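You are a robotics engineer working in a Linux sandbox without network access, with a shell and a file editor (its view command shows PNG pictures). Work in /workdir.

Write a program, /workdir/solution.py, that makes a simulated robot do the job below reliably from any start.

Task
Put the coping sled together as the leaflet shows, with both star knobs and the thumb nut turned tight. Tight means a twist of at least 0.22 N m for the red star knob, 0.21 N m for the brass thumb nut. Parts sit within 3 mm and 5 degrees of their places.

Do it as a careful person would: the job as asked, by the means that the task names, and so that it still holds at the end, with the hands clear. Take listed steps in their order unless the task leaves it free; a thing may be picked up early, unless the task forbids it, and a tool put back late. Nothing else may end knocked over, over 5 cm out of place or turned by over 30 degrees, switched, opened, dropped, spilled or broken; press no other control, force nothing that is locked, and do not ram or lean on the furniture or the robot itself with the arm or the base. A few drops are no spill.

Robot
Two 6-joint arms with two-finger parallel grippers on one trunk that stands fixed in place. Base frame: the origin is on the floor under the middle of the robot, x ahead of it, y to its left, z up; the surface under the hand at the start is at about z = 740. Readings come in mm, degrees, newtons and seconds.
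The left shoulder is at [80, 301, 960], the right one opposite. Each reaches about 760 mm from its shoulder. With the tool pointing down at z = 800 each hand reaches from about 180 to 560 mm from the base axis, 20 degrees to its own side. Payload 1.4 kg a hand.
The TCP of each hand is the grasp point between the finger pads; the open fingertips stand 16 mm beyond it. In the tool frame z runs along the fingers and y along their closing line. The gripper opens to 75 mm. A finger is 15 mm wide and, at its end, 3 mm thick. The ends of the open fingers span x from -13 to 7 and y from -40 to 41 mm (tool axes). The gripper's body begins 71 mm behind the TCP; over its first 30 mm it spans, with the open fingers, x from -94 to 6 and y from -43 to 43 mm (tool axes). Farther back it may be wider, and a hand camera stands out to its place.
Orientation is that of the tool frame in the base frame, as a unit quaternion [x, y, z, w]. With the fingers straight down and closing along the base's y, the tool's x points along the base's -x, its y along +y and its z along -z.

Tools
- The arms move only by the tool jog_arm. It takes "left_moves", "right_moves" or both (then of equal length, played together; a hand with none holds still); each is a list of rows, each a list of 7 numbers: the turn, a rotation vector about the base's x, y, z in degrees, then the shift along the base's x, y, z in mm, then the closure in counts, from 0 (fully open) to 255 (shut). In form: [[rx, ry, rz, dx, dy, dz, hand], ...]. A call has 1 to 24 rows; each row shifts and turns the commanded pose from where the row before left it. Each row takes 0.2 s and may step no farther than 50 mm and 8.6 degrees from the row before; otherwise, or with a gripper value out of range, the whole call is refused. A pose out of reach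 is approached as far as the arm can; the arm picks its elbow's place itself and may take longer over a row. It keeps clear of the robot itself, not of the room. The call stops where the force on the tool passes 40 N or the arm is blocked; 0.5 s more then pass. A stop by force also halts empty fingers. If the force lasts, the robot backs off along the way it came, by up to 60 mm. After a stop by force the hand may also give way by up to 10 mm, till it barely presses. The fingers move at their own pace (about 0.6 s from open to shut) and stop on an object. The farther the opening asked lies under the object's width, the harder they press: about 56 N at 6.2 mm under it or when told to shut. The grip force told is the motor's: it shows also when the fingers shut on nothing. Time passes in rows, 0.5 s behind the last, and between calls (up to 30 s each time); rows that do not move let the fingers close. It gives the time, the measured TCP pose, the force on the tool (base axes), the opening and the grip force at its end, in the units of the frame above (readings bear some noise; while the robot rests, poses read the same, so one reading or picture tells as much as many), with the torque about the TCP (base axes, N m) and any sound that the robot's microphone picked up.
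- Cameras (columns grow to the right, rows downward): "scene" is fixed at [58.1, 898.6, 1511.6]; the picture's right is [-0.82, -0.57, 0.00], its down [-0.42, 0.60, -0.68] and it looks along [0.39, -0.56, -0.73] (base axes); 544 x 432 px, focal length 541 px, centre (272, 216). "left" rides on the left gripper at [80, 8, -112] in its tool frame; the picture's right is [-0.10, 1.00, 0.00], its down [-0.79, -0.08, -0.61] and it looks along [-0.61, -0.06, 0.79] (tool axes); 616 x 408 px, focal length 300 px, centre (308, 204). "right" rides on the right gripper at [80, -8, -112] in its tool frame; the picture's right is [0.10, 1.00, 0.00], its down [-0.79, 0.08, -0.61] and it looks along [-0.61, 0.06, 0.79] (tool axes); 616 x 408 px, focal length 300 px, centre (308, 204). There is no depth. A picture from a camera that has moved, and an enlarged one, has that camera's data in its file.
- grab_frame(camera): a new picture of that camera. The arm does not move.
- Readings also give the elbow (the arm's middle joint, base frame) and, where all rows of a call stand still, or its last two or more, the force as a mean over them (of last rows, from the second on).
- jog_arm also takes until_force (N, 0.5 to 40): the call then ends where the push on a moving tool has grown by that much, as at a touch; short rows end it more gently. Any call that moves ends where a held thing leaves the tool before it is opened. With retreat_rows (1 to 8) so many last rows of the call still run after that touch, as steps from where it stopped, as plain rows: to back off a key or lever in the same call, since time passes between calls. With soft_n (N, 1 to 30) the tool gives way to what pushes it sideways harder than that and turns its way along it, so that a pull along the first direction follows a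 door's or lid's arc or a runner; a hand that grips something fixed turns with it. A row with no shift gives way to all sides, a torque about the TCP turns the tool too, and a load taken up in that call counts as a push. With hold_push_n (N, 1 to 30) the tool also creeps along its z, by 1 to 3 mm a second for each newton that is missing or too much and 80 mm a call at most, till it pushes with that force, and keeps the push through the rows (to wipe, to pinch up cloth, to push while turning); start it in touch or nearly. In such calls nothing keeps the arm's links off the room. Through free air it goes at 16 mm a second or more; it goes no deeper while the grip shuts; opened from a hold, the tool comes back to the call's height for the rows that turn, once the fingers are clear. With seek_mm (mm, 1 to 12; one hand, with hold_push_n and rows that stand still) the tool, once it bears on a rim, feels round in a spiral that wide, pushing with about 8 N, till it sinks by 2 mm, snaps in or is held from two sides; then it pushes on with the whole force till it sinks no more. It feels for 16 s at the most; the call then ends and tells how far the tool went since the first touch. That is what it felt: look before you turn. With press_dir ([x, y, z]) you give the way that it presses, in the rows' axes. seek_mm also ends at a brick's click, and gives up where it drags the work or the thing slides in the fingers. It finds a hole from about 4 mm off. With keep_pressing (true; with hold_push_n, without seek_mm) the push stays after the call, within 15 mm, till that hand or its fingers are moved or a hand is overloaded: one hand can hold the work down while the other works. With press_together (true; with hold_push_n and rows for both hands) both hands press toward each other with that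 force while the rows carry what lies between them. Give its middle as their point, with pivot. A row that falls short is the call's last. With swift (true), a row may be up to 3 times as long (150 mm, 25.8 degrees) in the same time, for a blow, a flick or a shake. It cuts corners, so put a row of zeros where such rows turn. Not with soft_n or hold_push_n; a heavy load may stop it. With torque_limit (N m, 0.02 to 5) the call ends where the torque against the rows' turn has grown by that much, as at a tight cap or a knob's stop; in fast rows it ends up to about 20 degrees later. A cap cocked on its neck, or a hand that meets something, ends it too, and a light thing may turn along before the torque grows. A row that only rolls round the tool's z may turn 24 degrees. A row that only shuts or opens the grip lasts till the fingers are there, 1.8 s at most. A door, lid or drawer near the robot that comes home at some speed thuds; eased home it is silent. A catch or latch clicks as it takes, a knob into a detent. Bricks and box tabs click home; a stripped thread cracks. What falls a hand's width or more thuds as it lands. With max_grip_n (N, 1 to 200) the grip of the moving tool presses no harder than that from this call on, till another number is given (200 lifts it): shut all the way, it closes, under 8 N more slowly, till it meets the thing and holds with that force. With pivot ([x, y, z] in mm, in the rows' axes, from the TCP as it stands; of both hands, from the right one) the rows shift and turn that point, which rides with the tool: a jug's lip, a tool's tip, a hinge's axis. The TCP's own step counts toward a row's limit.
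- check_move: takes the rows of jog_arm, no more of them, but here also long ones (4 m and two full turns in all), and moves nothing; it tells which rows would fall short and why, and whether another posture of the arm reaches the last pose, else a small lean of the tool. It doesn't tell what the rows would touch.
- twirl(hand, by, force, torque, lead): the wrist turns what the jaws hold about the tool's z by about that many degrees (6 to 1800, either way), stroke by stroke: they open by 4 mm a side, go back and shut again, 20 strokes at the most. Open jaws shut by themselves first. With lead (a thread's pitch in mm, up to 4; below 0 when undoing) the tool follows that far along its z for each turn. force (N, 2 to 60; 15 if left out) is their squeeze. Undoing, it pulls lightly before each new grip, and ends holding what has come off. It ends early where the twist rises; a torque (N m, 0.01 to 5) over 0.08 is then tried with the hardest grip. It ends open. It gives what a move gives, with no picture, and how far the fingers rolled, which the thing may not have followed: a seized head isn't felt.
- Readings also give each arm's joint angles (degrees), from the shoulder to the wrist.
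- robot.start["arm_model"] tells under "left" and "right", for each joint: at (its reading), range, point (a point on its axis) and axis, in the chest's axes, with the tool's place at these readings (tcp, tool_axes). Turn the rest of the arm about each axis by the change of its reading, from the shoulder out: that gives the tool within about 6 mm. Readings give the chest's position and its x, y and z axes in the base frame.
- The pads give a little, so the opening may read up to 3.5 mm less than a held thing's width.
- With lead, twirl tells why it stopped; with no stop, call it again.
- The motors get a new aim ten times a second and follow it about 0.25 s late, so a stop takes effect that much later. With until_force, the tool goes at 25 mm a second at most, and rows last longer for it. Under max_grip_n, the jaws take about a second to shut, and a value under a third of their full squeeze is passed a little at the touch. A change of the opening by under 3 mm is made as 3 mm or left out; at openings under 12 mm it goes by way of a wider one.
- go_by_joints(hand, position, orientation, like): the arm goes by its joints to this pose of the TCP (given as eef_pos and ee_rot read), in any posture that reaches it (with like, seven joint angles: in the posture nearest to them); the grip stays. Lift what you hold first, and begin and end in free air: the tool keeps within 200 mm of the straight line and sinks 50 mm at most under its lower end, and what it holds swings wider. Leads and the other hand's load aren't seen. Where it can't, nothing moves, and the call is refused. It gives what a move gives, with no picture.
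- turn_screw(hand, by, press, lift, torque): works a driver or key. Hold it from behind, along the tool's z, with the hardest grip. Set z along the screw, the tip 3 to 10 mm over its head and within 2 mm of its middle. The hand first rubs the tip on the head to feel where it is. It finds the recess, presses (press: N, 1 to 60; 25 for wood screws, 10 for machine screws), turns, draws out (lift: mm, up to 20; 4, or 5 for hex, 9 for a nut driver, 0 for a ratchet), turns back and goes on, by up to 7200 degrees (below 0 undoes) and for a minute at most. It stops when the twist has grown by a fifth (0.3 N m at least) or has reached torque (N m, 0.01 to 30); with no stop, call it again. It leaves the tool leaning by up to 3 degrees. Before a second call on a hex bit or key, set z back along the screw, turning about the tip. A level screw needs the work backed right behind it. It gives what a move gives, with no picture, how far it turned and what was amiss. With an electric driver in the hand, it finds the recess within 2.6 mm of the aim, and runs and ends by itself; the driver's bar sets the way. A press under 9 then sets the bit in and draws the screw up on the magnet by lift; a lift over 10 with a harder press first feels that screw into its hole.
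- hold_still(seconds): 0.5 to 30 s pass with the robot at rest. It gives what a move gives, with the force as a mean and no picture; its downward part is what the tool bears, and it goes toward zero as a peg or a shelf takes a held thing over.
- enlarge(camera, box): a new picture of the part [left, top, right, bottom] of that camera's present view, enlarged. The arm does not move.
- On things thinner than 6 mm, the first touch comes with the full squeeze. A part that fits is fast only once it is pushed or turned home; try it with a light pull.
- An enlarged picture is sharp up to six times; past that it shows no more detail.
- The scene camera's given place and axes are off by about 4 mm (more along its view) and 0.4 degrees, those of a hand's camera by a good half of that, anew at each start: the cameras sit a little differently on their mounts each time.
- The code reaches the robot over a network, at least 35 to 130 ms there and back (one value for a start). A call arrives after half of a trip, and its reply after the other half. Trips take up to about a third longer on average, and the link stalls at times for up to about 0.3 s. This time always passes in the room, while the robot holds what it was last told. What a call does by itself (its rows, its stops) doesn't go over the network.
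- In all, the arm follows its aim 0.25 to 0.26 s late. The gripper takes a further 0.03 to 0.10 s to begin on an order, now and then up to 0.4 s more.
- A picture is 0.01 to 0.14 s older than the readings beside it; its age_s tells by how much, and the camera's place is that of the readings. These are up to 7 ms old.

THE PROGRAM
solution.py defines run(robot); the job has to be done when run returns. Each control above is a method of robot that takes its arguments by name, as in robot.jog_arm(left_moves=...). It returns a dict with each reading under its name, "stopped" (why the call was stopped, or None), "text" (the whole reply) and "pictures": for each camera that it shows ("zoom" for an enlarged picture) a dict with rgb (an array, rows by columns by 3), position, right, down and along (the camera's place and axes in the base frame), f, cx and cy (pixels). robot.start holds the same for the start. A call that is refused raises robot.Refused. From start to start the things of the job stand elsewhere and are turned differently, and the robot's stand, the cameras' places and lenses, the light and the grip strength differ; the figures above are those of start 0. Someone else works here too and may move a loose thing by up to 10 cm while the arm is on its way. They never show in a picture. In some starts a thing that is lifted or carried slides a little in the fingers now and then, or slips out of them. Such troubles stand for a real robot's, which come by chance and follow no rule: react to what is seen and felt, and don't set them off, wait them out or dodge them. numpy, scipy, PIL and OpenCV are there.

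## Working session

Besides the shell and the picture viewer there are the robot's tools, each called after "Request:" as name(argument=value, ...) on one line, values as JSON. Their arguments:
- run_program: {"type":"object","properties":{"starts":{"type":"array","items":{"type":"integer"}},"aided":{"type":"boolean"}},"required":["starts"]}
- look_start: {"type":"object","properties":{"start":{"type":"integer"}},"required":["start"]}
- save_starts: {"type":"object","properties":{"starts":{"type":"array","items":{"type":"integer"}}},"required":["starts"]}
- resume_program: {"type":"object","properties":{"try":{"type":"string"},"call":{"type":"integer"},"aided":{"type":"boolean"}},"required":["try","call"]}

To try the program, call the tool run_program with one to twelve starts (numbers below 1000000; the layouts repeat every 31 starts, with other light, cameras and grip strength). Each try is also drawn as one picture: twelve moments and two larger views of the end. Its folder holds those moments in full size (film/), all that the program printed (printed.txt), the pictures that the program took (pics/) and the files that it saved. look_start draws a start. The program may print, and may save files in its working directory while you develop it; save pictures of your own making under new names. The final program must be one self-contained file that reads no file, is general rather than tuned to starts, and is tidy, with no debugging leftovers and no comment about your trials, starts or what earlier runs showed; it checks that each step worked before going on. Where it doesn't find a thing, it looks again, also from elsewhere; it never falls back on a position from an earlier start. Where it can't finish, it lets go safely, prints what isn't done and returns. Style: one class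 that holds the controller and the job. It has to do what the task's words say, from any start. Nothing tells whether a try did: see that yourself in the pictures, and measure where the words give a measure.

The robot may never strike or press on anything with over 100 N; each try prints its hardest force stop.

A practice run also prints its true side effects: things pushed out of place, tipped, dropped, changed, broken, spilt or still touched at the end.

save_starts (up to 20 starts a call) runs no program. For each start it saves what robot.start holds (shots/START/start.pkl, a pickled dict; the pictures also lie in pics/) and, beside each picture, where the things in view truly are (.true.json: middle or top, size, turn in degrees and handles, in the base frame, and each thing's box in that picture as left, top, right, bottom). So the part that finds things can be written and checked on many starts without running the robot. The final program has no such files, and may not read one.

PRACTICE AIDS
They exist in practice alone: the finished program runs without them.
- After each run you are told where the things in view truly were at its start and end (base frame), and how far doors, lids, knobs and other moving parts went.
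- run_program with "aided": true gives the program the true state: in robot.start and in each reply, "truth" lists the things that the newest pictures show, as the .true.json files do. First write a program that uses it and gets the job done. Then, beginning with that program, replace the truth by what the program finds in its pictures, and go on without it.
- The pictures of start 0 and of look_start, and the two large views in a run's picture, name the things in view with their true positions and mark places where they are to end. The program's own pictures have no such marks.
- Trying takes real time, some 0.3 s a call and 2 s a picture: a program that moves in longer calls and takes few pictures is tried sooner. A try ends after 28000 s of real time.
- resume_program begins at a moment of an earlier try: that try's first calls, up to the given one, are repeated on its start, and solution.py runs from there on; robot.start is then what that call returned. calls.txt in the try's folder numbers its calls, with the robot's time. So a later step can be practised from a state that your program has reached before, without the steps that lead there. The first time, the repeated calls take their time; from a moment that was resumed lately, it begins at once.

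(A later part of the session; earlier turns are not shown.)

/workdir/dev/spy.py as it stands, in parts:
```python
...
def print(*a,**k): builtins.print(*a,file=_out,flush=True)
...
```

Request:
run_program(starts=[21,22,23,24,25,26,27,28,29,30,237,238])

```text
start 21: the program ran to its end; ended at 1690 s after 1163 calls; force stops 0; side effects: none; picture: runs/065_start21/film.png
truly, at the start (base frame, mm): green sled base middle [490.0, 139.0, 787.0], turned -103.0 degrees; cherry fence block middle [494.0, 352.0, 749.0], turned -100.0 degrees; black spacer middle [431.0, -138.0, 747.0], turned -140.0 degrees; thick steel washer middle [519.0, -119.0, 759.0], turned -89.0 degrees; cherry fence block middle [476.0, 522.0, 749.0], turned -101.0 degrees; black spacer middle [477.0, -44.0, 747.0], turned 104.0 degrees; thick steel washer middle [520.0, -179.0, 759.0], turned -89.0 degrees; blue clamp bar middle [484.0, 419.0, 745.0], turned -174.0 degrees; walnut grip middle [586.0, -75.0, 775.0], turned 16.0 degrees; orange chip guard middle [640.0, 467.0, 761.0], turned -106.0 degrees; red star knob middle [597.0, -232.0, 752.0], turned 117.0 degrees; red star knob middle [633.0, 214.0, 752.0], turned 58.0 degrees; brass thumb nut middle [526.0, -45.0, 748.0], turned 130.0 degrees; peg board middle [520.0, -149.0, 751.0], turned -89.0 degrees; red rosette middle [315.0, -810.0, 753.0], turned 180.0 degrees
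truly, at the end (base frame, mm): green sled base middle [468.0, 177.0, 787.0], turned -96.0 degrees; cherry fence block middle [465.0, 273.0, 761.0], turned -96.0 degrees; black spacer middle [456.0, 178.0, 777.0], turned -164.0 degrees; thick steel washer middle [465.0, 272.0, 796.0], turned 22.0 degrees; cherry fence block middle [456.0, 178.0, 761.0], turned -96.0 degrees; thick steel washer middle [456.0, 178.0, 796.0], turned -31.0 degrees; blue clamp bar middle [460.0, 224.0, 789.0], turned 85.0 degrees; walnut grip middle [440.0, 101.0, 787.0], turned 106.0 degrees; orange chip guard middle [529.0, 170.0, 773.0], turned -96.0 degrees; red star knob middle [456.0, 178.0, 811.0], turned 128.0 degrees; red star knob middle [466.0, 272.0, 811.0], turned 15.0 degrees; brass thumb nut middle [440.0, 101.0, 830.0], turned 39.0 degrees; red rosette middle [315.0, -810.0, 753.0], turned 180.0 degrees; notched maple strip middle [245.0, -830.0, 749.0], turned -90.0 degrees; notched maple strip middle [200.0, -830.0, 749.0], turned -90.0 degrees; notched maple strip middle [155.0, -830.0, 749.0], turned -89.0 degrees
The sled is put together.

start 22: the program ran to its end; ended at 1705 s after 1149 calls; force stops 0; side effects: none; picture: runs/065_start22/film.png
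truly, at the start (base frame, mm): green sled base middle [501.0, 20.0, 787.0], turned -91.0 degrees; cherry fence block middle [379.0, 262.0, 749.0], turned 85.0 degrees; black spacer middle [388.0, -90.0, 747.0], turned -54.0 degrees; thick steel washer middle [506.0, -157.0, 759.0], turned -75.0 degrees; cherry fence block middle [359.0, 155.0, 749.0], turned -47.0 degrees; black spacer middle [585.0, -201.0, 747.0], turned 86.0 degrees; thick steel washer middle [521.0, -215.0, 759.0], turned -75.0 degrees; blue clamp bar middle [460.0, 437.0, 745.0], turned -102.0 degrees; walnut grip middle [420.0, -323.0, 775.0], turned -102.0 degrees; orange chip guard middle [517.0, 254.0, 761.0], turned -58.0 degrees; red star knob middle [368.0, -185.0, 752.0], turned 113.0 degrees; red star knob middle [343.0, -285.0, 752.0], turned 101.0 degrees; brass thumb nut middle [618.0, -419.0, 748.0], turned -87.0 degrees
truly, at the end (base frame, mm): green sled base middle [420.0, 39.0, 787.0], turned -94.0 degrees; cherry fence block middle [408.0, 39.0, 761.0], turned 86.0 degrees; thick steel washer middle [414.0, 134.0, 796.0], turned -143.0 degrees; cherry fence block middle [414.0, 135.0, 761.0], turned -94.0 degrees; black spacer middle [414.0, 134.0, 777.0], turned -127.0 degrees; thick steel washer middle [407.0, 39.0, 796.0], turned -51.0 degrees; blue clamp bar middle [411.0, 86.0, 789.0], turned 86.0 degrees; walnut grip middle [395.0, -38.0, 787.0], turned 27.0 degrees; orange chip guard middle [481.0, 34.0, 773.0], turned -94.0 degrees; red star knob middle [414.0, 134.0, 811.0], turned 68.0 degrees; red star knob middle [408.0, 40.0, 811.0], turned 29.0 degrees; brass thumb nut middle [394.0, -38.0, 830.0], turned -22.0 degrees
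truly, parts that move: third cupboard door turns from 0 (shut) to 105 (open) degrees: 0 at the start, 0 to 0 on the way, 0 at the end
The sled is put together.

start 23: the program ran to its end; ended at 1739 s after 1109 calls; force stops 0; side effects: none; picture: runs/065_start23/film.png
truly, at the start (base frame, mm): green sled base middle [510.0, 128.0, 787.0], turned -102.0 degrees; cherry fence block middle [360.0, 223.0, 749.0], turned 18.0 degrees; black spacer middle [340.0, 17.0, 747.0], turned 58.0 degrees; thick steel washer middle [491.0, -115.0, 759.0], turned -116.0 degrees; cherry fence block middle [404.0, 361.0, 749.0], turned -150.0 degrees; black spacer middle [407.0, -76.0, 747.0], turned 97.0 degrees; thick steel washer middle [465.0, -169.0, 759.0], turned -116.0 degrees; blue clamp bar middle [405.0, 527.0, 745.0], turned 168.0 degrees; walnut grip middle [430.0, -242.0, 775.0], turned -29.0 degrees; orange chip guard middle [627.0, 370.0, 761.0], turned 174.0 degrees; red star knob middle [349.0, -77.0, 752.0], turned -145.0 degrees; red star knob middle [412.0, -347.0, 752.0], turned -81.0 degrees; brass thumb nut middle [360.0, -222.0, 748.0], turned 80.0 degrees; peg board middle [478.0, -142.0, 751.0], turned -116.0 degrees
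truly, at the end (base frame, mm): green sled base middle [468.0, 146.0, 787.0], turned -96.0 degrees; cherry fence block middle [456.0, 147.0, 761.0], turned 83.0 degrees; thick steel washer middle [466.0, 241.0, 796.0], turned -154.0 degrees; cherry fence block middle [466.0, 241.0, 761.0], turned -96.0 degrees; black spacer middle [456.0, 147.0, 777.0], turned 92.0 degrees; thick steel washer middle [456.0, 147.0, 796.0], turned -138.0 degrees; blue clamp bar middle [461.0, 194.0, 789.0], turned 84.0 degrees; walnut grip middle [440.0, 71.0, 787.0], turned -70.0 degrees; orange chip guard middle [529.0, 139.0, 773.0], turned -96.0 degrees; red star knob middle [467.0, 242.0, 811.0], turned -140.0 degrees; red star knob middle [456.0, 147.0, 811.0], turned -43.0 degrees; brass thumb nut middle [440.0, 70.0, 830.0], turned 34.0 degrees; red rosette middle [265.0, -810.0, 753.0], turned 180.0 degrees; notched maple strip middle [195.0, -830.0, 749.0], turned -90.0 degrees; notched maple strip middle [150.0, -830.0, 749.0], turned -90.0 degrees
The sled is put together.

start 24: the program ran to its end; ended at 1598 s after 1093 calls; force stops 0; side effects: none; picture: runs/065_start24/film.png
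truly, at the start (base frame, mm): green sled base middle [427.0, 199.0, 787.0], turned -75.0 degrees; cherry fence block middle [538.0, 441.0, 749.0], turned -93.0 degrees; black spacer middle [541.0, -96.0, 747.0], turned 158.0 degrees; thick steel washer middle [369.0, 5.0, 759.0], turned -102.0 degrees; cherry fence block middle [530.0, 537.0, 749.0], turned 168.0 degrees; black spacer middle [413.0, -151.0, 747.0], turned 98.0 degrees; thick steel washer middle [356.0, -54.0, 759.0], turned -102.0 degrees; blue clamp bar middle [379.0, 390.0, 745.0], turned 168.0 degrees; walnut grip middle [482.0, -1.0, 775.0], turned -134.0 degrees; orange chip guard middle [381.0, 540.0, 761.0], turned -123.0 degrees; red star knob middle [341.0, -191.0, 752.0], turned -59.0 degrees; red star knob middle [287.0, 0.0, 752.0], turned 35.0 degrees; brass thumb nut middle [438.0, -222.0, 748.0], turned 113.0 degrees; peg board middle [362.0, -24.0, 751.0], turned -102.0 degrees; leaflet middle [668.0, 168.0, 873.0], turned -89.0 degrees
truly, at the end (base frame, mm): green sled base middle [417.0, 196.0, 787.0], turned -77.0 degrees; cherry fence block middle [405.0, 193.0, 761.0], turned -77.0 degrees; black spacer middle [405.0, 192.0, 777.0], turned 110.0 degrees; thick steel washer middle [384.0, 285.0, 796.0], turned -93.0 degrees; cherry fence block middle [384.0, 285.0, 761.0], turned 103.0 degrees; thick steel washer middle [405.0, 194.0, 796.0], turned -137.0 degrees; blue clamp bar middle [394.0, 239.0, 789.0], turned 103.0 degrees; walnut grip middle [415.0, 116.0, 787.0], turned -157.0 degrees; orange chip guard middle [477.0, 209.0, 773.0], turned -77.0 degrees; red star knob middle [405.0, 193.0, 811.0], turned -123.0 degrees; red star knob middle [385.0, 286.0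, 811.0], turned 40.0 degrees; brass thumb nut middle [415.0, 115.0, 830.0], turned -138.0 degrees; red rosette middle [215.0, -760.0, 753.0], turned 180.0 degrees; notched maple strip middle [145.0, -780.0, 749.0], turned -90.0 degrees; notched maple strip middle [100.0, -780.0, 749.0], turned -90.0 degrees; notched maple strip middle [55.0, -780.0, 749.0], turned -89.0 degrees
The sled is put together.

start 25: the program ran to its end; ended at 2272 s after 1584 calls; force stops 0; side effects: none; picture: runs/065_start25/film.png
truly, at the start (base frame, mm): green sled base middle [552.0, 70.0, 787.0], turned -178.0 degrees; cherry fence block middle [484.0, 264.0, 749.0], turned -99.0 degrees; black spacer middle [542.0, -77.0, 747.0], turned 95.0 degrees; thick steel washer middle [479.0, -110.0, 759.0], turned -89.0 degrees; cherry fence block middle [442.0, 539.0, 749.0], turned 110.0 degrees; black spacer middle [406.0, -132.0, 747.0], turned 169.0 degrees; thick steel washer middle [480.0, -170.0, 759.0], turned -89.0 degrees; blue clamp bar middle [509.0, 377.0, 745.0], turned -171.0 degrees; walnut grip middle [675.0, -120.0, 775.0], turned -37.0 degrees; orange chip guard middle [620.0, 432.0, 761.0], turned -93.0 degrees; red star knob middle [749.0, -189.0, 752.0], turned 162.0 degrees; red star knob middle [554.0, -180.0, 752.0], turned 58.0 degrees; brass thumb nut middle [371.0, 3.0, 748.0], turned 111.0 degrees; red rosette middle [315.0, -810.0, 753.0], turned 180.0 degrees; peg board middle [479.0, -140.0, 751.0], turned -89.0 degrees
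truly, at the end (base frame, mm): green sled base middle [544.0, 176.0, 787.0], turned -163.0 degrees; cherry fence block middle [631.0, 216.0, 761.0], turned -163.0 degrees; thick steel washer middle [631.0, 215.0, 796.0], turned -46.0 degrees; cherry fence block middle [541.0, 188.0, 761.0], turned 17.0 degrees; thick steel washer middle [541.0, 188.0, 796.0], turned -99.0 degrees; blue clamp bar middle [586.0, 202.0, 789.0], turned -163.0 degrees; walnut grip middle [464.0, 171.0, 787.0], turned -35.0 degrees; orange chip guard middle [562.0, 117.0, 773.0], turned -162.0 degrees; red star knob middle [540.0, 187.0, 811.0], turned 140.0 degrees; red star knob middle [631.0, 216.0, 811.0], turned 28.0 degrees; brass thumb nut middle [464.0, 172.0, 830.0], turned 126.0 degrees; red rosette middle [315.0, -810.0, 753.0], turned 180.0 degrees; notched maple strip middle [245.0, -830.0, 749.0], turned -90.0 degrees; notched maple strip middle [200.0, -830.0, 749.0], turned -90.0 degrees; notched maple strip middle [155.0, -830.0, 749.0], turned -89.0 degrees; notched maple strip middle [110.0, -830.0, 749.0], turned -90.0 degrees
truly, parts that move: third cupboard door turns from 0 (shut) to 105 (open) degrees: 0 at the start, 0 to 0 on the way, 0 at the end
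The sled is put together.

start 26: the program ran to its end; ended at 1775 s after 1263 calls; force stops 0; side effects: none; picture: runs/065_start26/film.png
truly, at the start (base frame, mm): green sled base middle [503.0, 22.0, 787.0], turned -86.0 degrees; cherry fence block middle [517.0, 259.0, 749.0], turned -33.0 degrees; black spacer middle [655.0, 3.0, 747.0], turned 83.0 degrees; thick steel washer middle [510.0, -206.0, 759.0], turned -94.0 degrees; cherry fence block middle [422.0, 327.0, 749.0], turned -163.0 degrees; black spacer middle [639.0, -101.0, 747.0], turned 68.0 degrees; thick steel washer middle [506.0, -265.0, 759.0], turned -94.0 degrees; blue clamp bar middle [655.0, 187.0, 745.0], turned 84.0 degrees; walnut grip middle [699.0, -227.0, 775.0], turned 40.0 degrees; orange chip guard middle [562.0, 393.0, 761.0], turned 3.0 degrees; red star knob middle [649.0, -366.0, 752.0], turned 102.0 degrees; red star knob middle [464.0, -398.0, 752.0], turned 144.0 degrees; brass thumb nut middle [425.0, -217.0, 748.0], turned 71.0 degrees; peg board middle [508.0, -235.0, 751.0], turned -94.0 degrees
truly, at the end (base frame, mm): green sled base middle [486.0, 31.0, 787.0], turned -86.0 degrees; cherry fence block middle [475.0, 30.0, 761.0], turned -86.0 degrees; black spacer middle [475.0, 30.0, 777.0], turned 70.0 degrees; thick steel washer middle [469.0, 124.0, 796.0], turned -129.0 degrees; cherry fence block middle [469.0, 125.0, 761.0], turned -86.0 degrees; black spacer middle [469.0, 125.0, 777.0], turned 146.0 degrees; thick steel washer middle [475.0, 30.0, 796.0], turned -13.0 degrees; blue clamp bar middle [472.0, 77.0, 789.0], turned 93.0 degrees; walnut grip middle [472.0, -48.0, 787.0], turned 117.0 degrees; orange chip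 guard middle [548.0, 35.0, 773.0], turned -86.0 degrees; red star knob middle [475.0, 30.0, 811.0], turned 113.0 degrees; red star knob middle [468.0, 125.0, 811.0], turned 96.0 degrees; brass thumb nut middle [472.0, -48.0, 830.0], turned 78.0 degrees; peg board middle [505.0, -236.0, 751.0], turned -94.0 degrees
The sled is put together.

start 27: the program ran to its end; ended at 1643 s after 1126 calls; force stops 0; side effects: none; picture: runs/065_start27/film.png
truly, at the start (base frame, mm): green sled base middle [527.0, -54.0, 787.0], turned -91.0 degrees; cherry fence block middle [388.0, 362.0, 749.0], turned -142.0 degrees; black spacer middle [537.0, -456.0, 747.0], turned -134.0 degrees; thick steel washer middle [493.0, -261.0, 759.0], turned -97.0 degrees; cherry fence block middle [419.0, -27.0, 749.0], turned -178.0 degrees; black spacer middle [472.0, -432.0, 747.0], turned -164.0 degrees; thick steel washer middle [486.0, -321.0, 759.0], turned -97.0 degrees; blue clamp bar middle [631.0, 298.0, 745.0], turned 14.0 degrees; walnut grip middle [527.0, -395.0, 775.0], turned 57.0 degrees; orange chip guard middle [457.0, 183.0, 761.0], turned -67.0 degrees; red star knob middle [570.0, -300.0, 752.0], turned 13.0 degrees; red star knob middle [384.0, -490.0, 752.0], turned 66.0 degrees; brass thumb nut middle [384.0, -305.0, 748.0], turned -14.0 degrees; peg board middle [490.0, -291.0, 751.0], turned -97.0 degrees
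truly, at the end (base frame, mm): green sled base middle [417.0, -85.0, 787.0], turned -93.0 degrees; cherry fence block middle [406.0, -84.0, 761.0], turned -93.0 degrees; cherry fence block middle [411.0, 11.0, 761.0], turned -93.0 degrees; black spacer middle [405.0, -84.0, 777.0], turned -164.0 degrees; thick steel washer middle [404.0, -85.0, 796.0], turned -26.0 degrees; blue clamp bar middle [408.0, -37.0, 789.0], turned -94.0 degrees; walnut grip middle [392.0, -162.0, 787.0], turned 131.0 degrees; orange chip guard middle [478.0, -89.0, 773.0], turned -93.0 degrees; red star knob middle [405.0, -85.0, 811.0], turned 36.0 degrees; red star knob middle [411.0, 10.0, 811.0], turned 49.0 degrees; brass thumb nut middle [393.0, -162.0, 830.0], turned -40.0 degrees; peg board middle [485.0, -291.0, 751.0], turned -95.0 degrees
The sled is put together.

start 28: the program ran to its end; ended at 2068 s after 1488 calls; force stops 0; side effects: none; picture: runs/065_start28/film.png
truly, at the start (base frame, mm): green sled base middle [623.0, 41.0, 787.0], turned 90.0 degrees; cherry fence block middle [467.0, 68.0, 749.0], turned 33.0 degrees; black spacer middle [461.0, -180.0, 747.0], turned -23.0 degrees; thick steel washer middle [521.0, -176.0, 759.0], turned -68.0 degrees; cherry fence block middle [517.0, 212.0, 749.0], turned -100.0 degrees; black spacer middle [637.0, -190.0, 747.0], turned -67.0 degrees; thick steel washer middle [543.0, -232.0, 759.0], turned -68.0 degrees; blue clamp bar middle [528.0, 328.0, 745.0], turned 178.0 degrees; walnut grip middle [610.0, -414.0, 775.0], turned 12.0 degrees; orange chip guard middle [651.0, 374.0, 761.0], turned -86.0 degrees; red star knob middle [477.0, -388.0, 752.0], turned 63.0 degrees;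 red star knob middle [435.0, -86.0, 752.0], turned -122.0 degrees; brass thumb nut middle [447.0, -273.0, 748.0], turned 42.0 degrees; peg board middle [532.0, -204.0, 751.0], turned -68.0 degrees
truly, at the end (base frame, mm): green sled base middle [539.0, 92.0, 787.0], turned 85.0 degrees; cherry fence block middle [543.0, -4.0, 761.0], turned 85.0 degrees; thick steel washer middle [551.0, 90.0, 796.0], turned -54.0 degrees; cherry fence block middle [551.0, 90.0, 761.0], turned -95.0 degrees; blue clamp bar middle [547.0, 43.0, 789.0], turned 85.0 degrees; walnut grip middle [566.0, 167.0, 787.0], turned 46.0 degrees; orange chip guard middle [478.0, 97.0, 773.0], turned 85.0 degrees; red star knob middle [551.0, 91.0, 811.0], turned 119.0 degrees; red star knob middle [543.0, -4.0, 811.0], turned -144.0 degrees; brass thumb nut middle [566.0, 168.0, 830.0], turned 46.0 degrees
The sled is put together.

start 29: the program ran to its end; ended at 1614 s after 1104 calls; force stops 0; side effects: none; picture: runs/065_start29/film.png
truly, at the start (base frame, mm): green sled base middle [534.0, 165.0, 787.0], turned -93.0 degrees; cherry fence block middle [571.0, 355.0, 749.0], turned 63.0 degrees; black spacer middle [395.0, -171.0, 747.0], turned -83.0 degrees; thick steel washer middle [488.0, -69.0, 759.0], turned -54.0 degrees; cherry fence block middle [402.0, 363.0, 749.0], turned 104.0 degrees; black spacer middle [389.0, -118.0, 747.0], turned 68.0 degrees; thick steel washer middle [524.0, -117.0, 759.0], turned -54.0 degrees; blue clamp bar middle [385.0, 482.0, 745.0], turned 11.0 degrees; walnut grip middle [358.0, 143.0, 775.0], turned -10.0 degrees; orange chip guard middle [511.0, 542.0, 761.0], turned 82.0 degrees; red star knob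 middle [414.0, -24.0, 752.0], turned -46.0 degrees; red star knob middle [597.0, -267.0, 752.0], turned -92.0 degrees; brass thumb nut middle [421.0, -282.0, 748.0], turned 173.0 degrees; peg board middle [506.0, -93.0, 751.0], turned -54.0 degrees
truly, at the end (base frame, mm): green sled base middle [455.0, 184.0, 787.0], turned -97.0 degrees; cherry fence block middle [443.0, 186.0, 761.0], turned 83.0 degrees; black spacer middle [443.0, 186.0, 777.0], turned -76.0 degrees; thick steel washer middle [454.0, 280.0, 796.0], turned -38.0 degrees; cherry fence block middle [454.0, 280.0, 761.0], turned 83.0 degrees; thick steel washer middle [442.0, 186.0, 796.0], turned -75.0 degrees; blue clamp bar middle [448.0, 233.0, 789.0], turned -97.0 degrees; walnut grip middle [425.0, 109.0, 787.0], turned -31.0 degrees; orange chip guard middle [516.0, 177.0, 773.0], turned -97.0 degrees; red star knob middle [455.0, 280.0, 811.0], turned -36.0 degrees; red star knob middle [443.0, 186.0, 811.0], turned -44.0 degrees; brass thumb nut middle [426.0, 109.0, 830.0], turned 150.0 degrees; red rosette middle [265.0, -810.0, 753.0], turned -180.0 degrees; notched maple strip middle [195.0, -830.0, 749.0], turned -90.0 degrees; notched maple strip middle [150.0, -830.0, 749.0], turned -90.0 degrees; notched maple strip middle [105.0, -830.0, 749.0], turned -89.0 degrees
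The sled is put together.

start 30: the program ran to its end; ended at 1875 s after 1274 calls; force stops 0; side effects: none; picture: runs/065_start30/film.png
truly, at the start (base frame, mm): green sled base middle [572.0, 35.0, 787.0], turned -101.0 degrees; cherry fence block middle [440.0, 237.0, 749.0], turned -115.0 degrees; black spacer middle [407.0, -103.0, 747.0], turned -128.0 degrees; thick steel washer middle [551.0, -208.0, 759.0], turned -81.0 degrees; cherry fence block middle [410.0, 66.0, 749.0], turned 21.0 degrees; black spacer middle [528.0, -141.0, 747.0], turned 167.0 degrees; thick steel washer middle [561.0, -268.0, 759.0], turned -81.0 degrees; blue clamp bar middle [441.0, 367.0, 745.0], turned -47.0 degrees; walnut grip middle [645.0, -212.0, 775.0], turned 122.0 degrees; orange chip guard middle [609.0, 295.0, 761.0], turned 1.0 degrees; red star knob middle [473.0, -229.0, 752.0], turned -109.0 degrees; red star knob middle [458.0, -303.0, 752.0], turned -113.0 degrees; brass thumb nut middle [443.0, -158.0, 748.0], turned 4.0 degrees
truly, at the end (base frame, mm): green sled base middle [462.0, 45.0, 787.0], turned -91.0 degrees; cherry fence block middle [450.0, 45.0, 761.0], turned -92.0 degrees; black spacer middle [452.0, 140.0, 777.0], turned -68.0 degrees; thick steel washer middle [452.0, 140.0, 796.0], turned -47.0 degrees; cherry fence block middle [453.0, 140.0, 761.0], turned 89.0 degrees; black spacer middle [450.0, 46.0, 777.0], turned -152.0 degrees; thick steel washer middle [450.0, 45.0, 796.0], turned -38.0 degrees; blue clamp bar middle [451.0, 93.0, 789.0], turned -91.0 degrees; walnut grip middle [440.0, -32.0, 787.0], turned -171.0 degrees; orange chip guard middle [523.0, 43.0, 773.0], turned -91.0 degrees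; red star knob middle [453.0, 140.0, 811.0], turned -113.0 degrees; red star knob middle [450.0, 45.0, 811.0], turned -107.0 degrees; brass thumb nut middle [440.0, -33.0, 830.0], turned -7.0 degrees
truly, parts that move: third cupboard door turns from 0 (shut) to 105 (open) degrees: 0 at the start, 0 to 0 on the way, 0 at the end
The sled is put together.

start 237: the program ran to its end; ended at 1765 s after 1207 calls; force stops 0; side effects: none; picture: runs/065_start237/film.png
truly, at the start (base frame, mm): green sled base middle [477.0, 4.0, 787.0], turned -93.0 degrees; cherry fence block middle [330.0, 92.0, 749.0], turned 174.0 degrees; black spacer middle [481.0, -252.0, 747.0], turned -37.0 degrees; thick steel washer middle [537.0, -180.0, 759.0], turned -90.0 degrees; cherry fence block middle [452.0, 195.0, 749.0], turned -118.0 degrees; black spacer middle [384.0, -290.0, 747.0], turned -149.0 degrees; thick steel washer middle [537.0, -240.0, 759.0], turned -90.0 degrees; blue clamp bar middle [417.0, 392.0, 745.0], turned -24.0 degrees; walnut grip middle [617.0, -295.0, 775.0], turned -121.0 degrees; orange chip guard middle [550.0, 289.0, 761.0], turned 20.0 degrees; red star knob middle [415.0, -204.0, 752.0], turned -46.0 degrees; red star knob middle [345.0, -96.0, 752.0], turned -55.0 degrees; brass thumb nut middle [380.0, -365.0, 748.0], turned -79.0 degrees
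truly, at the end (base frame, mm): green sled base middle [436.0, 75.0, 787.0], turned -94.0 degrees; cherry fence block middle [424.0, 76.0, 761.0], turned -94.0 degrees; black spacer middle [424.0, 76.0, 777.0], turned 4.0 degrees; thick steel washer middle [424.0, 75.0, 796.0], turned -67.0 degrees; cherry fence block middle [431.0, 171.0, 761.0], turned -94.0 degrees; black spacer middle [431.0, 170.0, 777.0], turned 147.0 degrees; thick steel washer middle [430.0, 170.0, 796.0], turned -78.0 degrees; blue clamp bar middle [427.0, 122.0, 789.0], turned -94.0 degrees; walnut grip middle [411.0, -1.0, 787.0], turned -99.0 degrees; orange chip guard middle [497.0, 71.0, 773.0], turned -94.0 degrees; red star knob middle [424.0, 76.0, 811.0], turned 10.0 degrees; red star knob middle [431.0, 171.0, 811.0], turned -9.0 degrees; brass thumb nut middle [411.0, -1.0, 830.0], turned -120.0 degrees
The sled is put together.

start 238: the program ran to its end; ended at 1640 s after 1101 calls; force stops 0; side effects: none; picture: runs/065_start238/film.png
truly, at the start (base frame, mm): green sled base middle [490.0, 139.0, 787.0], turned -103.0 degrees; cherry fence block middle [494.0, 352.0, 749.0], turned -100.0 degrees; black spacer middle [431.0, -138.0, 747.0], turned -140.0 degrees; thick steel washer middle [519.0, -119.0, 759.0], turned -89.0 degrees; cherry fence block middle [476.0, 522.0, 749.0], turned -101.0 degrees; black spacer middle [477.0, -44.0, 747.0], turned 105.0 degrees; thick steel washer middle [520.0, -179.0, 759.0], turned -89.0 degrees; blue clamp bar middle [484.0, 419.0, 745.0], turned -174.0 degrees; walnut grip middle [586.0, -75.0, 775.0], turned 16.0 degrees; orange chip guard middle [640.0, 468.0, 761.0], turned -106.0 degrees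; red star knob middle [597.0, -232.0, 752.0], turned 117.0 degrees; red star knob middle [633.0, 214.0, 752.0], turned 58.0 degrees; brass thumb nut middle [526.0, -45.0, 748.0], turned 130.0 degrees; peg board middle [520.0, -149.0, 751.0], turned -89.0 degrees; red rosette middle [315.0, -810.0, 753.0], turned -180.0 degrees
truly, at the end (base frame, mm): green sled base middle [471.0, 175.0, 787.0], turned -97.0 degrees; cherry fence block middle [459.0, 176.0, 761.0], turned -97.0 degrees; black spacer middle [459.0, 176.0, 777.0], turned -168.0 degrees; thick steel washer middle [469.0, 271.0, 796.0], turned 19.0 degrees; cherry fence block middle [469.0, 271.0, 761.0], turned -97.0 degrees; thick steel washer middle [458.0, 177.0, 796.0], turned -106.0 degrees; blue clamp bar middle [464.0, 224.0, 789.0], turned 83.0 degrees; walnut grip middle [442.0, 100.0, 787.0], turned 70.0 degrees; orange chip guard middle [531.0, 167.0, 773.0], turned -97.0 degrees; red star knob middle [459.0, 176.0, 811.0], turned 130.0 degrees; red star knob middle [470.0, 271.0, 811.0], turned 136.0 degrees; brass thumb nut middle [442.0, 100.0, 830.0], turned 84.0 degrees; red rosette middle [315.0, -810.0, 753.0], turned -180.0 degrees; notched maple strip middle [245.0, -830.0, 749.0], turned -90.0 degrees; notched maple strip middle [200.0, -830.0, 749.0], turned -90.0 degrees; notched maple strip middle [155.0, -830.0, 749.0], turned -89.0 degrees
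The sled is put together.
```

```bash
cd /workdir && cat dev/tw2.py | head -40; echo; for s in 21 25 28; do echo == $s; cat runs/065_start$s/printed.txt; wc -l runs/065_start$s/calls.txt; done; sed -n 1,12p runs/065_start21/calls.txt | cut -c1-260; grep -n -i -E "twirl|torque" runs/065_start21/calls.txt | tail -12 | cut -c1-300
```

```text
import glob,re,sys,numpy as np
for d in sorted(glob.glob('/workdir/runs/%s*'%sys.argv[1])):
    L=open(d+'/log.txt').read().split('\n');st=[]
    for l in L:
        if '] stroke ' in l: st.append(l)
        if '] screw_down' in l and st:
            T=[[float(x.split('/')[0]) for x in s.split(': ')[1].split()] for s in st]
            Y=[[float(x.split('/')[1]) for x in s.split(': ')[1].split()] for s in st]
            hs=[float(s.split()[5]) for s in st];ok=[s.split()[3]=='True' for s in st]
            k=ok.index(True) if True in ok else len(st)-1
            free=np.concatenate([t for t,h in zip(T,hs) if h>=3]);b=np.concatenate([t for t,h in zip(T[:k],hs) if h<3] or [[0]])
            print(d[-7:],len(st),'%.2f~%.2f %.2f~%.2f'%(np.median(free),free.std(),np.median(b),b.std()),*['| h%.1f %d: %s'%(hs[i],float(st[i].split()[7])-Y[i][-1],' '.join('%d'%round(100*x) for x in T[i][-12:])) for i in range(k,len(st))],l.split()[-1][0])
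            st=[]

== 21
The sled is put together.
1163 runs/065_start21/calls.txt
== 25
The sled is put together.
1584 runs/065_start25/calls.txt
== 28
The sled is put together.
1488 runs/065_start28/calls.txt
1 0.8 s go_by_joints
2 1.6 s go_by_joints
3 2.4 s jog_arm
4 4.5 s jog_arm
5 7.2 s jog_arm
6 7.2 s grab_frame
7 7.3 s enlarge
8 9.2 s jog_arm
9 9.2 s grab_frame
10 11.7 s jog_arm
11 11.7 s grab_frame
12 13.8 s jog_arm
```

View /workdir/runs/065_start25/film.png

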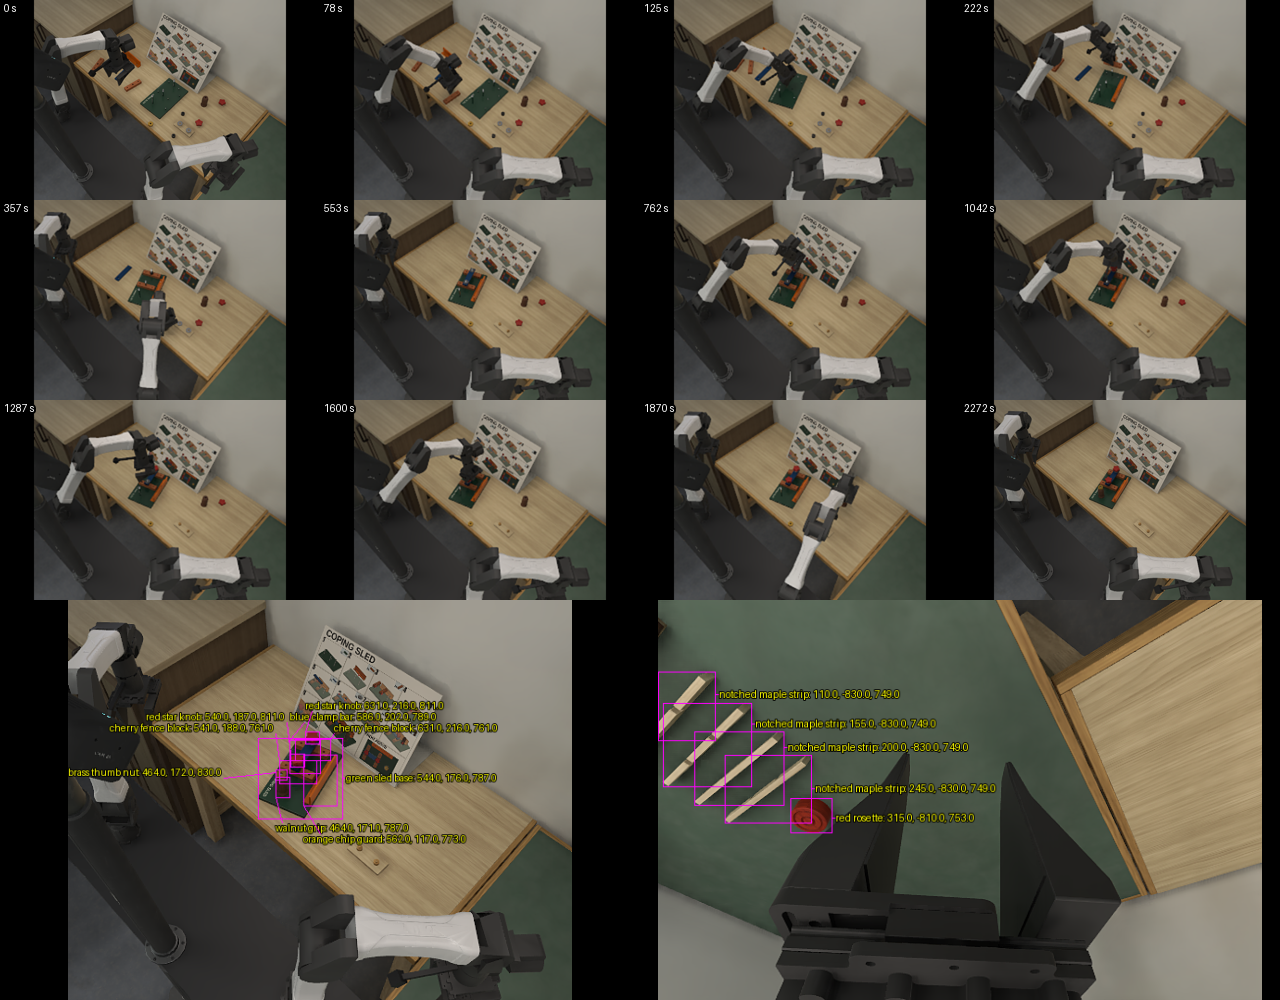

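```bash
cd /workdir && cat src/s_screw.py; cat src/u_job.py
```

```text
    # ------------------------------------------------------------ screwing

    def hold_on(self, way, height, yaw):
        """The tool's pose on a threaded part at a height over its seat, with the hand at a yaw of the room."""
        return shift(apply(self.base_pose() @ way.seat, (0, 0, height))) @ grasp_on(way.kind, yaw, way.tilt)

    def can_turn(self, way, yaw, points):
        """Whether the hand can hold a part at a yaw, with the elbow bent enough not to shove the base."""
        low, high = self.hold_on(way, -2, yaw), self.hold_on(way, 20, yaw)
        return (self.effort(way.arm, low, high, way.kind.width + 18, points, 6) < np.inf
                and self.solve(way.arm, high)[2] > BENT + 13)

    def plan_strokes(self, part, seat):
        """The arm, the tilt and the range of yaw that turn a part in the fewest strokes, or None."""
        points, ways = self.obstacles([part]), []
        points = points[points[:, 2] > TABLE + seat[2, 3] + 1]
        for arm, tilt in product(self.arms.values(), TILTS):
            way = Record(arm=arm, tilt=tilt, kind=part.kind, seat=seat, place=self.base_pose() @ seat)
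            free = [self.can_turn(way, yaw, points) for yaw in range(0, 360, 6)]
            for (run,) in ndimage.find_objects(ndimage.label(free * 2)[0]):
                sweep, middle = (run.stop - run.start - 1) * 6, (run.start + run.stop - 1) * 3
                if sweep >= 54:
                    ways.append(Record(**vars(way), cost=720 / (sweep - 18) + TILTS[tilt] + arm.parked,
                                       start=middle + sweep / 2, middle=middle, end=middle - sweep / 2))
        return min(ways, key=lambda way: way.cost, default=None)

    def hand_yaw(self, way):
        return way.middle + wrap(yaw_of(self.tool(way.arm) @ inv(self.hold_on(way, 0, way.middle))))

    def orbit(self, way, height, yaw, **options):
        """Takes the hand round a stud to a yaw, and to its hold on a part at a height."""
        arm, start = way.arm, self.hand_yaw(way)
        level = self.tool(arm)[2, 3] - self.hold_on(way, 0, start)[2, 3]
        poses = [self.hold_on(way, level + (height - level) * min(4 * share, 1), start + (yaw - start) * share)
                 for share in np.linspace(0, 1, int(abs(yaw - start) / 8) + 2)[1:]]
        path = [inverse(self.root(arm), pose) for pose in poses]
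        return all(q is not None for q in path) and self.drive(arm, path, hold=2, **options)

    def twist(self, way, bearing):
        """The likeliest torque about the stud, from how far the joints trail their commands beyond their friction."""
        arm = way.arm
        rates = self.levers(arm, apply(self.base_pose() @ way.seat, (0, 0, 10)))
        motion = np.linalg.solve(rates, (0, 0, -1, 0, 0, 0))
        sliding = np.sign(motion) * (np.abs(motion) > 0.08)
        torques = STIFFNESS * (arm.command - arm.q - self.trail(arm, arm.q, sliding, bearing))
        doubts = STIFFNESS * np.where(sliding, (0.3, 0.9, 0.7, 0.4, 0.4, 0.15), arm.friction[:, 1])
        loads = rates.T * np.r_[0.2, 0.2, 1, np.degrees([2.5, 2.5, 4]) / 1000]
        return -loads[:, 2] @ np.linalg.solve(loads @ loads.T + np.diag(doubts ** 2), torques)

    def stroke(self, way, height, yaw):
        """Turns a gripped part on from a yaw; tells whether the twist has risen to tight.

        Near the seat the steps get ever smaller, and the hand bears down so that the base does not turn along.
        """
        twists, step, bearing, tight = [0.0], 5, BEARING * (height < NEAR_SEAT), False
        while yaw > way.end and not tight:
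            step = min(step, yaw - way.end)
            yaw, height = yaw - step, height - step * PITCH / 360
            guard = {"torque_limit": 0.35} if step > 20 else {}
            if not self.orbit(way, height - 3 * (not bearing), yaw, free=False, bearing=bearing, **guard):
                yaw, step = min(self.hand_yaw(way), yaw + step - 1), 5
                continue
            twists.append(self.twist(way, bearing))
            tight = np.mean(twists[-2:]) > TIGHT or min(twists[-6:]) > 0.85 * TIGHT
            step = 4 if max(twists[-2:]) > 0.5 * TIGHT else np.clip(16 * height, 14, 72)
        if bearing:
            self.drive(way.arm, [self.angles(way.arm)], free=False)
        return tight

    def screw_down(self, part, seat):
        """Turns a part that sits on its thread, stroke by stroke; tells whether it got tight."""
        way, height, turned, opening, yaw = None, 7.0, 0.0, part.kind.width + 18, self.state[2]
        while turned < 14 * 360:
            if way is None:
                way = self.plan_strokes(part, seat)
                if way is None:
                    return False
                way.arm.closure = closure_for(opening)
                if not self.travel(way.arm, self.solve(way.arm, self.hold_on(way, height + 13, way.middle))):
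                    return False
            miss = self.inspect(way.arm, part, seat, [height], 2 if turned else 4)
            if miss is None:
                self.rise(way.arm, 30)
                way, miss, turned = None, self.review(part, seat), turned + 360
                if miss is None:
                    return False
                height, yaw = miss[5], self.state[2]
                continue
            # A base that is held down turns along only under much more than the twist that is asked.
            tight = height < NEAR_SEAT and wrap(yaw - self.state[2]) > 6
            height, yaw = miss[5], self.state[2]
            if not tight:
                lobe = yaw_of(self.base_pose() @ seat) + miss[2] + 90
                start = way.start - 5 - (way.start - 5 - lobe) % 36 * (part.kind is KNOB)
                self.orbit(way, height, start + 5)
                self.orbit(way, height, start)  # going the stroke's way with open fingers shows the joints' own friction
                self.fingers(way.arm, 0)
                risen = self.stroke(way, height, start)
                sweep = start - self.hand_yaw(way)
                self.fingers(way.arm, opening)
                self.doubt_base(1.5, 2)
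                # Late in a stroke the hand may be off the axis, which feels like a twist: a new grip has to confirm it.
                tight, turned = risen and sweep < 60, turned + max(sweep, 90)
            if tight:
                self.rise(way.arm, 30)
                if self.measure_base([self.look(way.arm)], anywhere=True) is None:
                    self.search_base()
                return True
            if apart(way.place, self.base_pose() @ seat) > 6:  # the base creeps under the strokes
                self.rise(way.arm, 20)
                way = None
        return False

    # ------------------------------------------------------------ the job

    def look_round(self, stations):
        """Finds the base, the table and the parts; tells whether the base and every part were seen."""
        views, again = self.survey(stations), self.base
        lost = [part.kind for part in self.parts if part.pose is None]
        if again:
            for view in views:
                self.fit_base([view])
        else:
            for arm in self.arms.values():
                arm.wood = wood_colour([arm.lens] + [view for view in views if view.arm is arm])
            views = [self.develop(view) for view in views]
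            self.base = self.find_base(views)
            if not self.base:
                return False
            self.map_table(views)
        self.find_parts(views)
        for part in self.parts:
            if again and not part.mounted and (part.pose is None or part.kind in lost):
                self.recover(part, views)
        self.find_board()
        return all(part.pose is not None for part in self.parts)

    def carry(self, way, seat=None):
        """Takes a part to a spot on the table or onto its seat; the hand is empty afterwards, however it went."""
        arm, part, done = self.arms[way.hand], way.part, False
        try:
            if part.kind.tipped and way.edge is not None:
                done = self.roll_over(way)
            elif self.take(way) and not part.kind.tipped:
                way.tool = way.target @ grasp_on(part.kind, way.heading, way.tilt)
                done = self.thread_on(arm, seat) if way.seated else self.set_down(arm, way.target)
            part.moves += done
            if not done:
                self.failed.append(way.tool)
            if done and way.seated:
                self.let_go(arm, 30 if part.kind in THREADED else entries(seat)[0] + 20)
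            elif arm.held:
                self.put_by(arm)
        except InterruptedError:
            self.let_go(arm)
            done = way.seated and apart(part.pose, self.base_pose() @ seat) < 10
            done = done or self.search(part) and way.seated and self.on_stud(part, seat)
        return done

    def on_stud(self, part, seat):
        return part.pose is not None and not fallen(part) and apart(self.place_of(part), self.base_pose() @ seat) < 4

    def fasten(self, part, seat):
        """Screws a threaded part down, anew while it is on its stud but not tight; tells whether a part is fast on its seat."""
        for _ in range(3):
            tight = part.kind not in THREADED or self.screw_down(part, seat)
            if self.check_seat(part, seat) and tight:
                return True
            if part.kind not in THREADED or not self.on_stud(part, seat):
                break
        return False

    def mount(self, kind, seat):
        """One step of the leaflet; tells whether it is done."""
        surveys = 0
        for _ in range(16):
            way = self.choose(kind, seat)
            if way is not None:
                part, place = way.part, nearest_twin(kind, seat, inv(self.base_pose()) @ way.target, seated=True)
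                placed = self.carry(way, place) and way.seated
            elif surveys < 2:
                self.look_round(STATIONS + MORE_STATIONS)
                surveys += 1
                # A part that is nowhere on the table may have slid onto its stud.
                placed = [part for part in self.parts if part.kind is kind and not part.mounted
                          and (part.pose is None or self.on_stud(part, seat))]
                part, place = placed and placed[0], seat
            else:
                break
            if placed and self.fasten(part, place):
                return True
            if placed and kind in THREADED and self.on_stud(part, place):
                break
        return False

    def assemble(self):
        """Goes through the steps that are left, as long as each of them works."""
        for arm in self.arms.values():
            self.take_over(arm)
        if not self.look_round(STATIONS):
            self.look_round(STATIONS + MORE_STATIONS)
        if self.base and len(self.steps) == len(STEPS):
            self.arrange()
        while self.base and self.steps and self.mount(*self.steps[0]):
            self.steps.pop(0)

    def withdraw(self):
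        """Lets go of everything and takes the hands clear."""
        for arm in self.arms.values():
            if not arm.parked:
                self.take_over(arm)
                if arm.held:
                    with suppress(InterruptedError):
                        self.lay_down(arm)
                arm.held = None
                self.fingers(arm, min(arm.width + 14, 75))
                self.park(arm)

    def build(self):
        """Does the job, taking it up again after a fault, and reports how far it got."""
        for _ in range(3):
            try:
                try:
                    self.assemble()
                finally:
                    self.withdraw()
                break
            except Exception as fault:
                print("Interrupted:", repr(fault))
        print("Not done: " + ", ".join(kind.name for kind, _ in self.steps) if self.steps else "The sled is put together.")


def run(robot):
    SledBuilder(robot).build()
```

```bash
cd /workdir && for s in 21 22 23 24 25 26 27 28 29 30 237 238; do echo -n "$s: "; awk '{print $4}' runs/065_start$s/calls.txt | sort | uniq -c | tr '\n' ' '; echo -n " pics "; find runs/065_start$s/pics -name '*.png' | wc -l; done; find runs/065_start21 -maxdepth 1; find runs/065_start21/pics | sort | sed -n 2,14p; awk '{$1="";$2="";$3=""; print}' runs/065_start*/calls.txt | sort | uniq -c | sort -rn | head -20
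```

```text
21:     244 enlarge      17 go_by_joints     158 grab_frame     744 jog_arm  pics 405
22:     236 enlarge      21 go_by_joints     147 grab_frame     745 jog_arm  pics 386
23:     224 enlarge      17 go_by_joints     146 grab_frame     722 jog_arm  pics 373
24:     225 enlarge      10 go_by_joints     145 grab_frame     713 jog_arm  pics 373
25:     314 enlarge      29 go_by_joints     219 grab_frame    1022 jog_arm  pics 536
26:     266 enlarge      20 go_by_joints     179 grab_frame     798 jog_arm  pics 448
27:     230 enlarge      25 go_by_joints     154 grab_frame     717 jog_arm  pics 387
28:     326 enlarge      26 go_by_joints     210 grab_frame     926 jog_arm  pics 539
29:     229 enlarge      13 go_by_joints     156 grab_frame     706 jog_arm  pics 388
30:     283 enlarge      27 go_by_joints     194 grab_frame     770 jog_arm  pics 480
237:     252 enlarge      21 go_by_joints     170 grab_frame     764 jog_arm  pics 425
238:     230 enlarge      11 go_by_joints     146 grab_frame     714 jog_arm  pics 379
runs/065_start21
runs/065_start21/film
runs/065_start21/calls.txt
runs/065_start21/solution.py
runs/065_start21/printed.txt
runs/065_start21/pics
runs/065_start21/film.png
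runs/065_start21/pics/000_left.json
runs/065_start21/pics/000_left.png
runs/065_start21/pics/000_right.json
runs/065_start21/pics/000_right.png
runs/065_start21/pics/000_scene.json
runs/065_start21/pics/000_scene.png
runs/065_start21/pics/007_left.json
runs/065_start21/pics/007_left.png
runs/065_start21/pics/008_zoom.json
runs/065_start21/pics/008_zoom.png
runs/065_start21/pics/010_left.json
runs/065_start21/pics/010_left.png
runs/065_start21/pics/012_left.json
   9341    jog_arm
   3059    enlarge
   2024    grab_frame
    237    go_by_joints
```

```bash
cd /workdir && grep -n -A8 "^STEPS" solution.py | cut -c1-170; grep -n "^TIGHT" solution.py; mkdir -p /tmp/fin && cat > /tmp/fin/geo.py <<'E'
import numpy as np
# base x,y,yaw ; parts (kind,x,y,z,yaw)
D={
21:((468,177,-96),"F 465 273 761 -96;S 456 178 777;W 465 272 796;F 456 178 761 -96;W 456 178 796;B 460 224 789 85;G 440 101 787;O 529 170 773 -96;K 456 178 811;K 466 272 811;N 440 101 830"),
22:((420,39,-94),"F 408 39 761 86;W 414 134 796;F 414 135 761 -94;S 414 134 777;W 407 39 796;B 411 86 789 86;G 395 -38 787;O 481 34 773 -94;K 414 134 811;K 408 40 811;N 394 -38 830"),
23:((468,146,-96),"F 456 147 761 83;W 466 241 796;F 466 241 761 -96;S 456 147 777;W 456 147 796;B 461 194 789 84;G 440 71 787;O 529 139 773 -96;K 467 242 811;K 456 147 811;N 440 70 830"),
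24:((417,196,-77),"F 405 193 761 -77;S 405 192 777;W 384 285 796;F 384 285 761 103;W 405 194 796;B 394 239 789 103;G 415 116 787;O 477 209 773 -77;K 405 193 811;K 385 286 811;N 415 115 830"),
25:((544,176,-163),"F 631 216 761 -163;W 631 215 796;F 541 188 761 17;W 541 188 796;B 586 202 789 -163;G 464 171 787;O 562 117 773 -162;K 540 187 811;K 631 216 811;N 464 172 830"),
26:((486,31,-86),"F 475 30 761 -86;S 475 30 777;W 469 124 796;F 469 125 761 -86;S 469 125 777;W 475 30 796;B 472 77 789 93;G 472 -48 787;O 548 35 773 -86;K 475 30 811;K 468 125 811;N 472 -48 830"),
27:((417,-85,-93),"F 406 -84 761 -93;F 411 11 761 -93;S 405 -84 777;W 404 -85 796;B 408 -37 789 -94;G 392 -162 787;O 478 -89 773 -93;K 405 -85 811;K 411 10 811;N 393 -162 830"),
28:((539,92,85),"F 543 -4 761 85;W 551 90 796;F 551 90 761 -95;B 547 43 789 85;G 566 167 787;O 478 97 773 85;K 551 91 811;K 543 -4 811;N 566 168 830"),
29:((455,184,-97),"F 443 186 761 83;S 443 186 777;W 454 280 796;F 454 280 761 83;W 442 186 796;B 448 233 789 -97;G 425 109 787;O 516 177 773 -97;K 455 280 811;K 443 186 811;N 426 109 830"),
30:((462,45,-91),"F 450 45 761 -92;S 452 140 777;W 452 140 796;F 453 140 761 89;S 450 46 777;W 450 45 796;B 451 93 789 -91;G 440 -32 787;O 523 43 773 -91;K 453 140 811;K 450 45 811;N 440 -33 830"),
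237:((436,75,-94),"F 424 76 761 -94;S 424 76 777;W 424 75 796;F 431 171 761 -94;S 431 170 777;W 430 170 796;B 427 122 789 -94;G 411 -1 787;O 497 71 773 -94;K 424 76 811;K 431 171 811;N 411 -1 830"),
238:((471,175,-97),"F 459 176 761 -97;S 459 176 777;W 469 271 796;F 469 271 761 -97;W 458 177 796;B 464 224 789 83;G 442 100 787;O 531 167 773 -97;K 459 176 811;K 470 271 811;N 442 100 830"),
}
P={'a':(0,-12),'b':(-95,-12),'B':(-47.5,-12),'G':(79,-20),'O':(0,61)}
Z=dict(F=761,S=777,B=789,W=796,K=811,G=787,N=830,O=773)
for s,((x,y,a),t) in D.items():
    c,n=np.cos(np.radians(a)),np.sin(np.radians(a));w=0;wa=0;wz=0
    for p in t.split(';'):
        k,*v=p.split();v=list(map(float,v));u=np.array([c*(v[0]-x)+n*(v[1]-y),-n*(v[0]-x)+c*(v[1]-y)])
        e=min(np.hypot(*(u-P[q])) for q in {'B':'B','G':'G','N':'G','O':'O'}.get(k,'ab'));w=max(w,e);wz=max(wz,abs(v[2]-Z[k]))
        if len(v)>3: wa=max(wa,abs((v[3]-a+90)%180-90))
    print(s,'worst xy %.1f mm, z %.0f mm, turn %.0f deg'%(w,wz,wa))
E
python3 /tmp/fin/geo.py
cat > /tmp/fin/sheet.py <<'E'
import glob,sys,cv2,numpy as np,os
for s in sys.argv[1:]:
    fs=[f for f in sorted(glob.glob('/workdir/runs/065_start%s/pics/*.png'%s),key=lambda f:int(os.path.basename(f).split('_')[0])) if f.endswith(('left.png','right.png'))][2:]
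    W,H,C=132,88,14
    im=np.zeros((-(-len(fs)//C)*H,C*W,3),np.uint8)
    for i,f in enumerate(fs):
        t=cv2.resize(cv2.imread(f),(W,H),interpolation=cv2.INTER_AREA)
        cv2.putText(t,os.path.basename(f).split('_')[0]+os.path.basename(f).split('_')[1][0],(2,10),0,0.35,(0,255,255),1)
        im[i//C*H:(i//C+1)*H,i%C*W:(i%C+1)*W]=t
    cv2.imwrite('/tmp/fin/sheet%s.png'%s,im);print(s,len(fs),im.shape)
E
python3 /tmp/fin/sheet.py 21 22 23 24 25 26 27 28 29 30 237 238
```

```text
797:STEPS = [(GUARD, shift(0, 60, 12)),
798-         *[(FENCE, shift(x, -12, 12) @ turn("z", 90)) for x in (-95, 0)],
799-         *[(SPACER, shift(x, -12, 30)) for x in (-95, 0)],
800-         (BAR, shift(-47.5, -12, 44)),
801-         *[(WASHER, shift(x, -12, 54)) for x in (-95, 0)],
802-         *[(KNOB, shift(x, -12, 59)) for x in (-95, 0)],
803-         (GRIP, shift(78, -20, 12)),
804-         (NUT, shift(78, -20, 82))]
805-SLED_SKIN = np.vstack([BASE_SKIN] + [apply(seat, kind.skin) for kind, seat in STEPS])
808:TIGHT = 0.38  # N m, a good margin over what is asked
21 worst xy 1.8 mm, z 0 mm, turn 1 deg
22 worst xy 1.3 mm, z 0 mm, turn 0 deg
23 worst xy 1.5 mm, z 0 mm, turn 1 deg
24 worst xy 1.5 mm, z 0 mm, turn 0 deg
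25 worst xy 1.7 mm, z 0 mm, turn 1 deg
26 worst xy 1.8 mm, z 0 mm, turn 1 deg
27 worst xy 1.2 mm, z 0 mm, turn 1 deg
28 worst xy 2.0 mm, z 0 mm, turn 0 deg
29 worst xy 1.2 mm, z 0 mm, turn 0 deg
30 worst xy 1.8 mm, z 0 mm, turn 1 deg
237 worst xy 1.5 mm, z 0 mm, turn 0 deg
238 worst xy 1.7 mm, z 0 mm, turn 0 deg
21 158 (1056, 1848, 3)
22 147 (968, 1848, 3)
23 146 (968, 1848, 3)
24 145 (968, 1848, 3)
25 219 (1408, 1848, 3)
26 179 (1144, 1848, 3)
27 154 (968, 1848, 3)
28 210 (1320, 1848, 3)
29 156 (1056, 1848, 3)
30 194 (1232, 1848, 3)
237 170 (1144, 1848, 3)
238 146 (968, 1848, 3)
```

```bash
cd /workdir && sed -i "s/'G':(79,-20),'O':(0,61)/'G':(78,-20),'O':(0,60)/" /tmp/fin/geo.py && python3 /tmp/fin/geo.py
```

```text
21 worst xy 1.8 mm, z 0 mm, turn 1 deg
22 worst xy 1.4 mm, z 0 mm, turn 0 deg
23 worst xy 1.5 mm, z 0 mm, turn 1 deg
24 worst xy 1.6 mm, z 0 mm, turn 0 deg
25 worst xy 1.7 mm, z 0 mm, turn 1 deg
26 worst xy 2.2 mm, z 0 mm, turn 1 deg
27 worst xy 1.4 mm, z 0 mm, turn 1 deg
28 worst xy 1.2 mm, z 0 mm, turn 0 deg
29 worst xy 1.5 mm, z 0 mm, turn 0 deg
30 worst xy 1.4 mm, z 0 mm, turn 1 deg
237 worst xy 1.3 mm, z 0 mm, turn 0 deg
238 worst xy 1.7 mm, z 0 mm, turn 0 deg
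```

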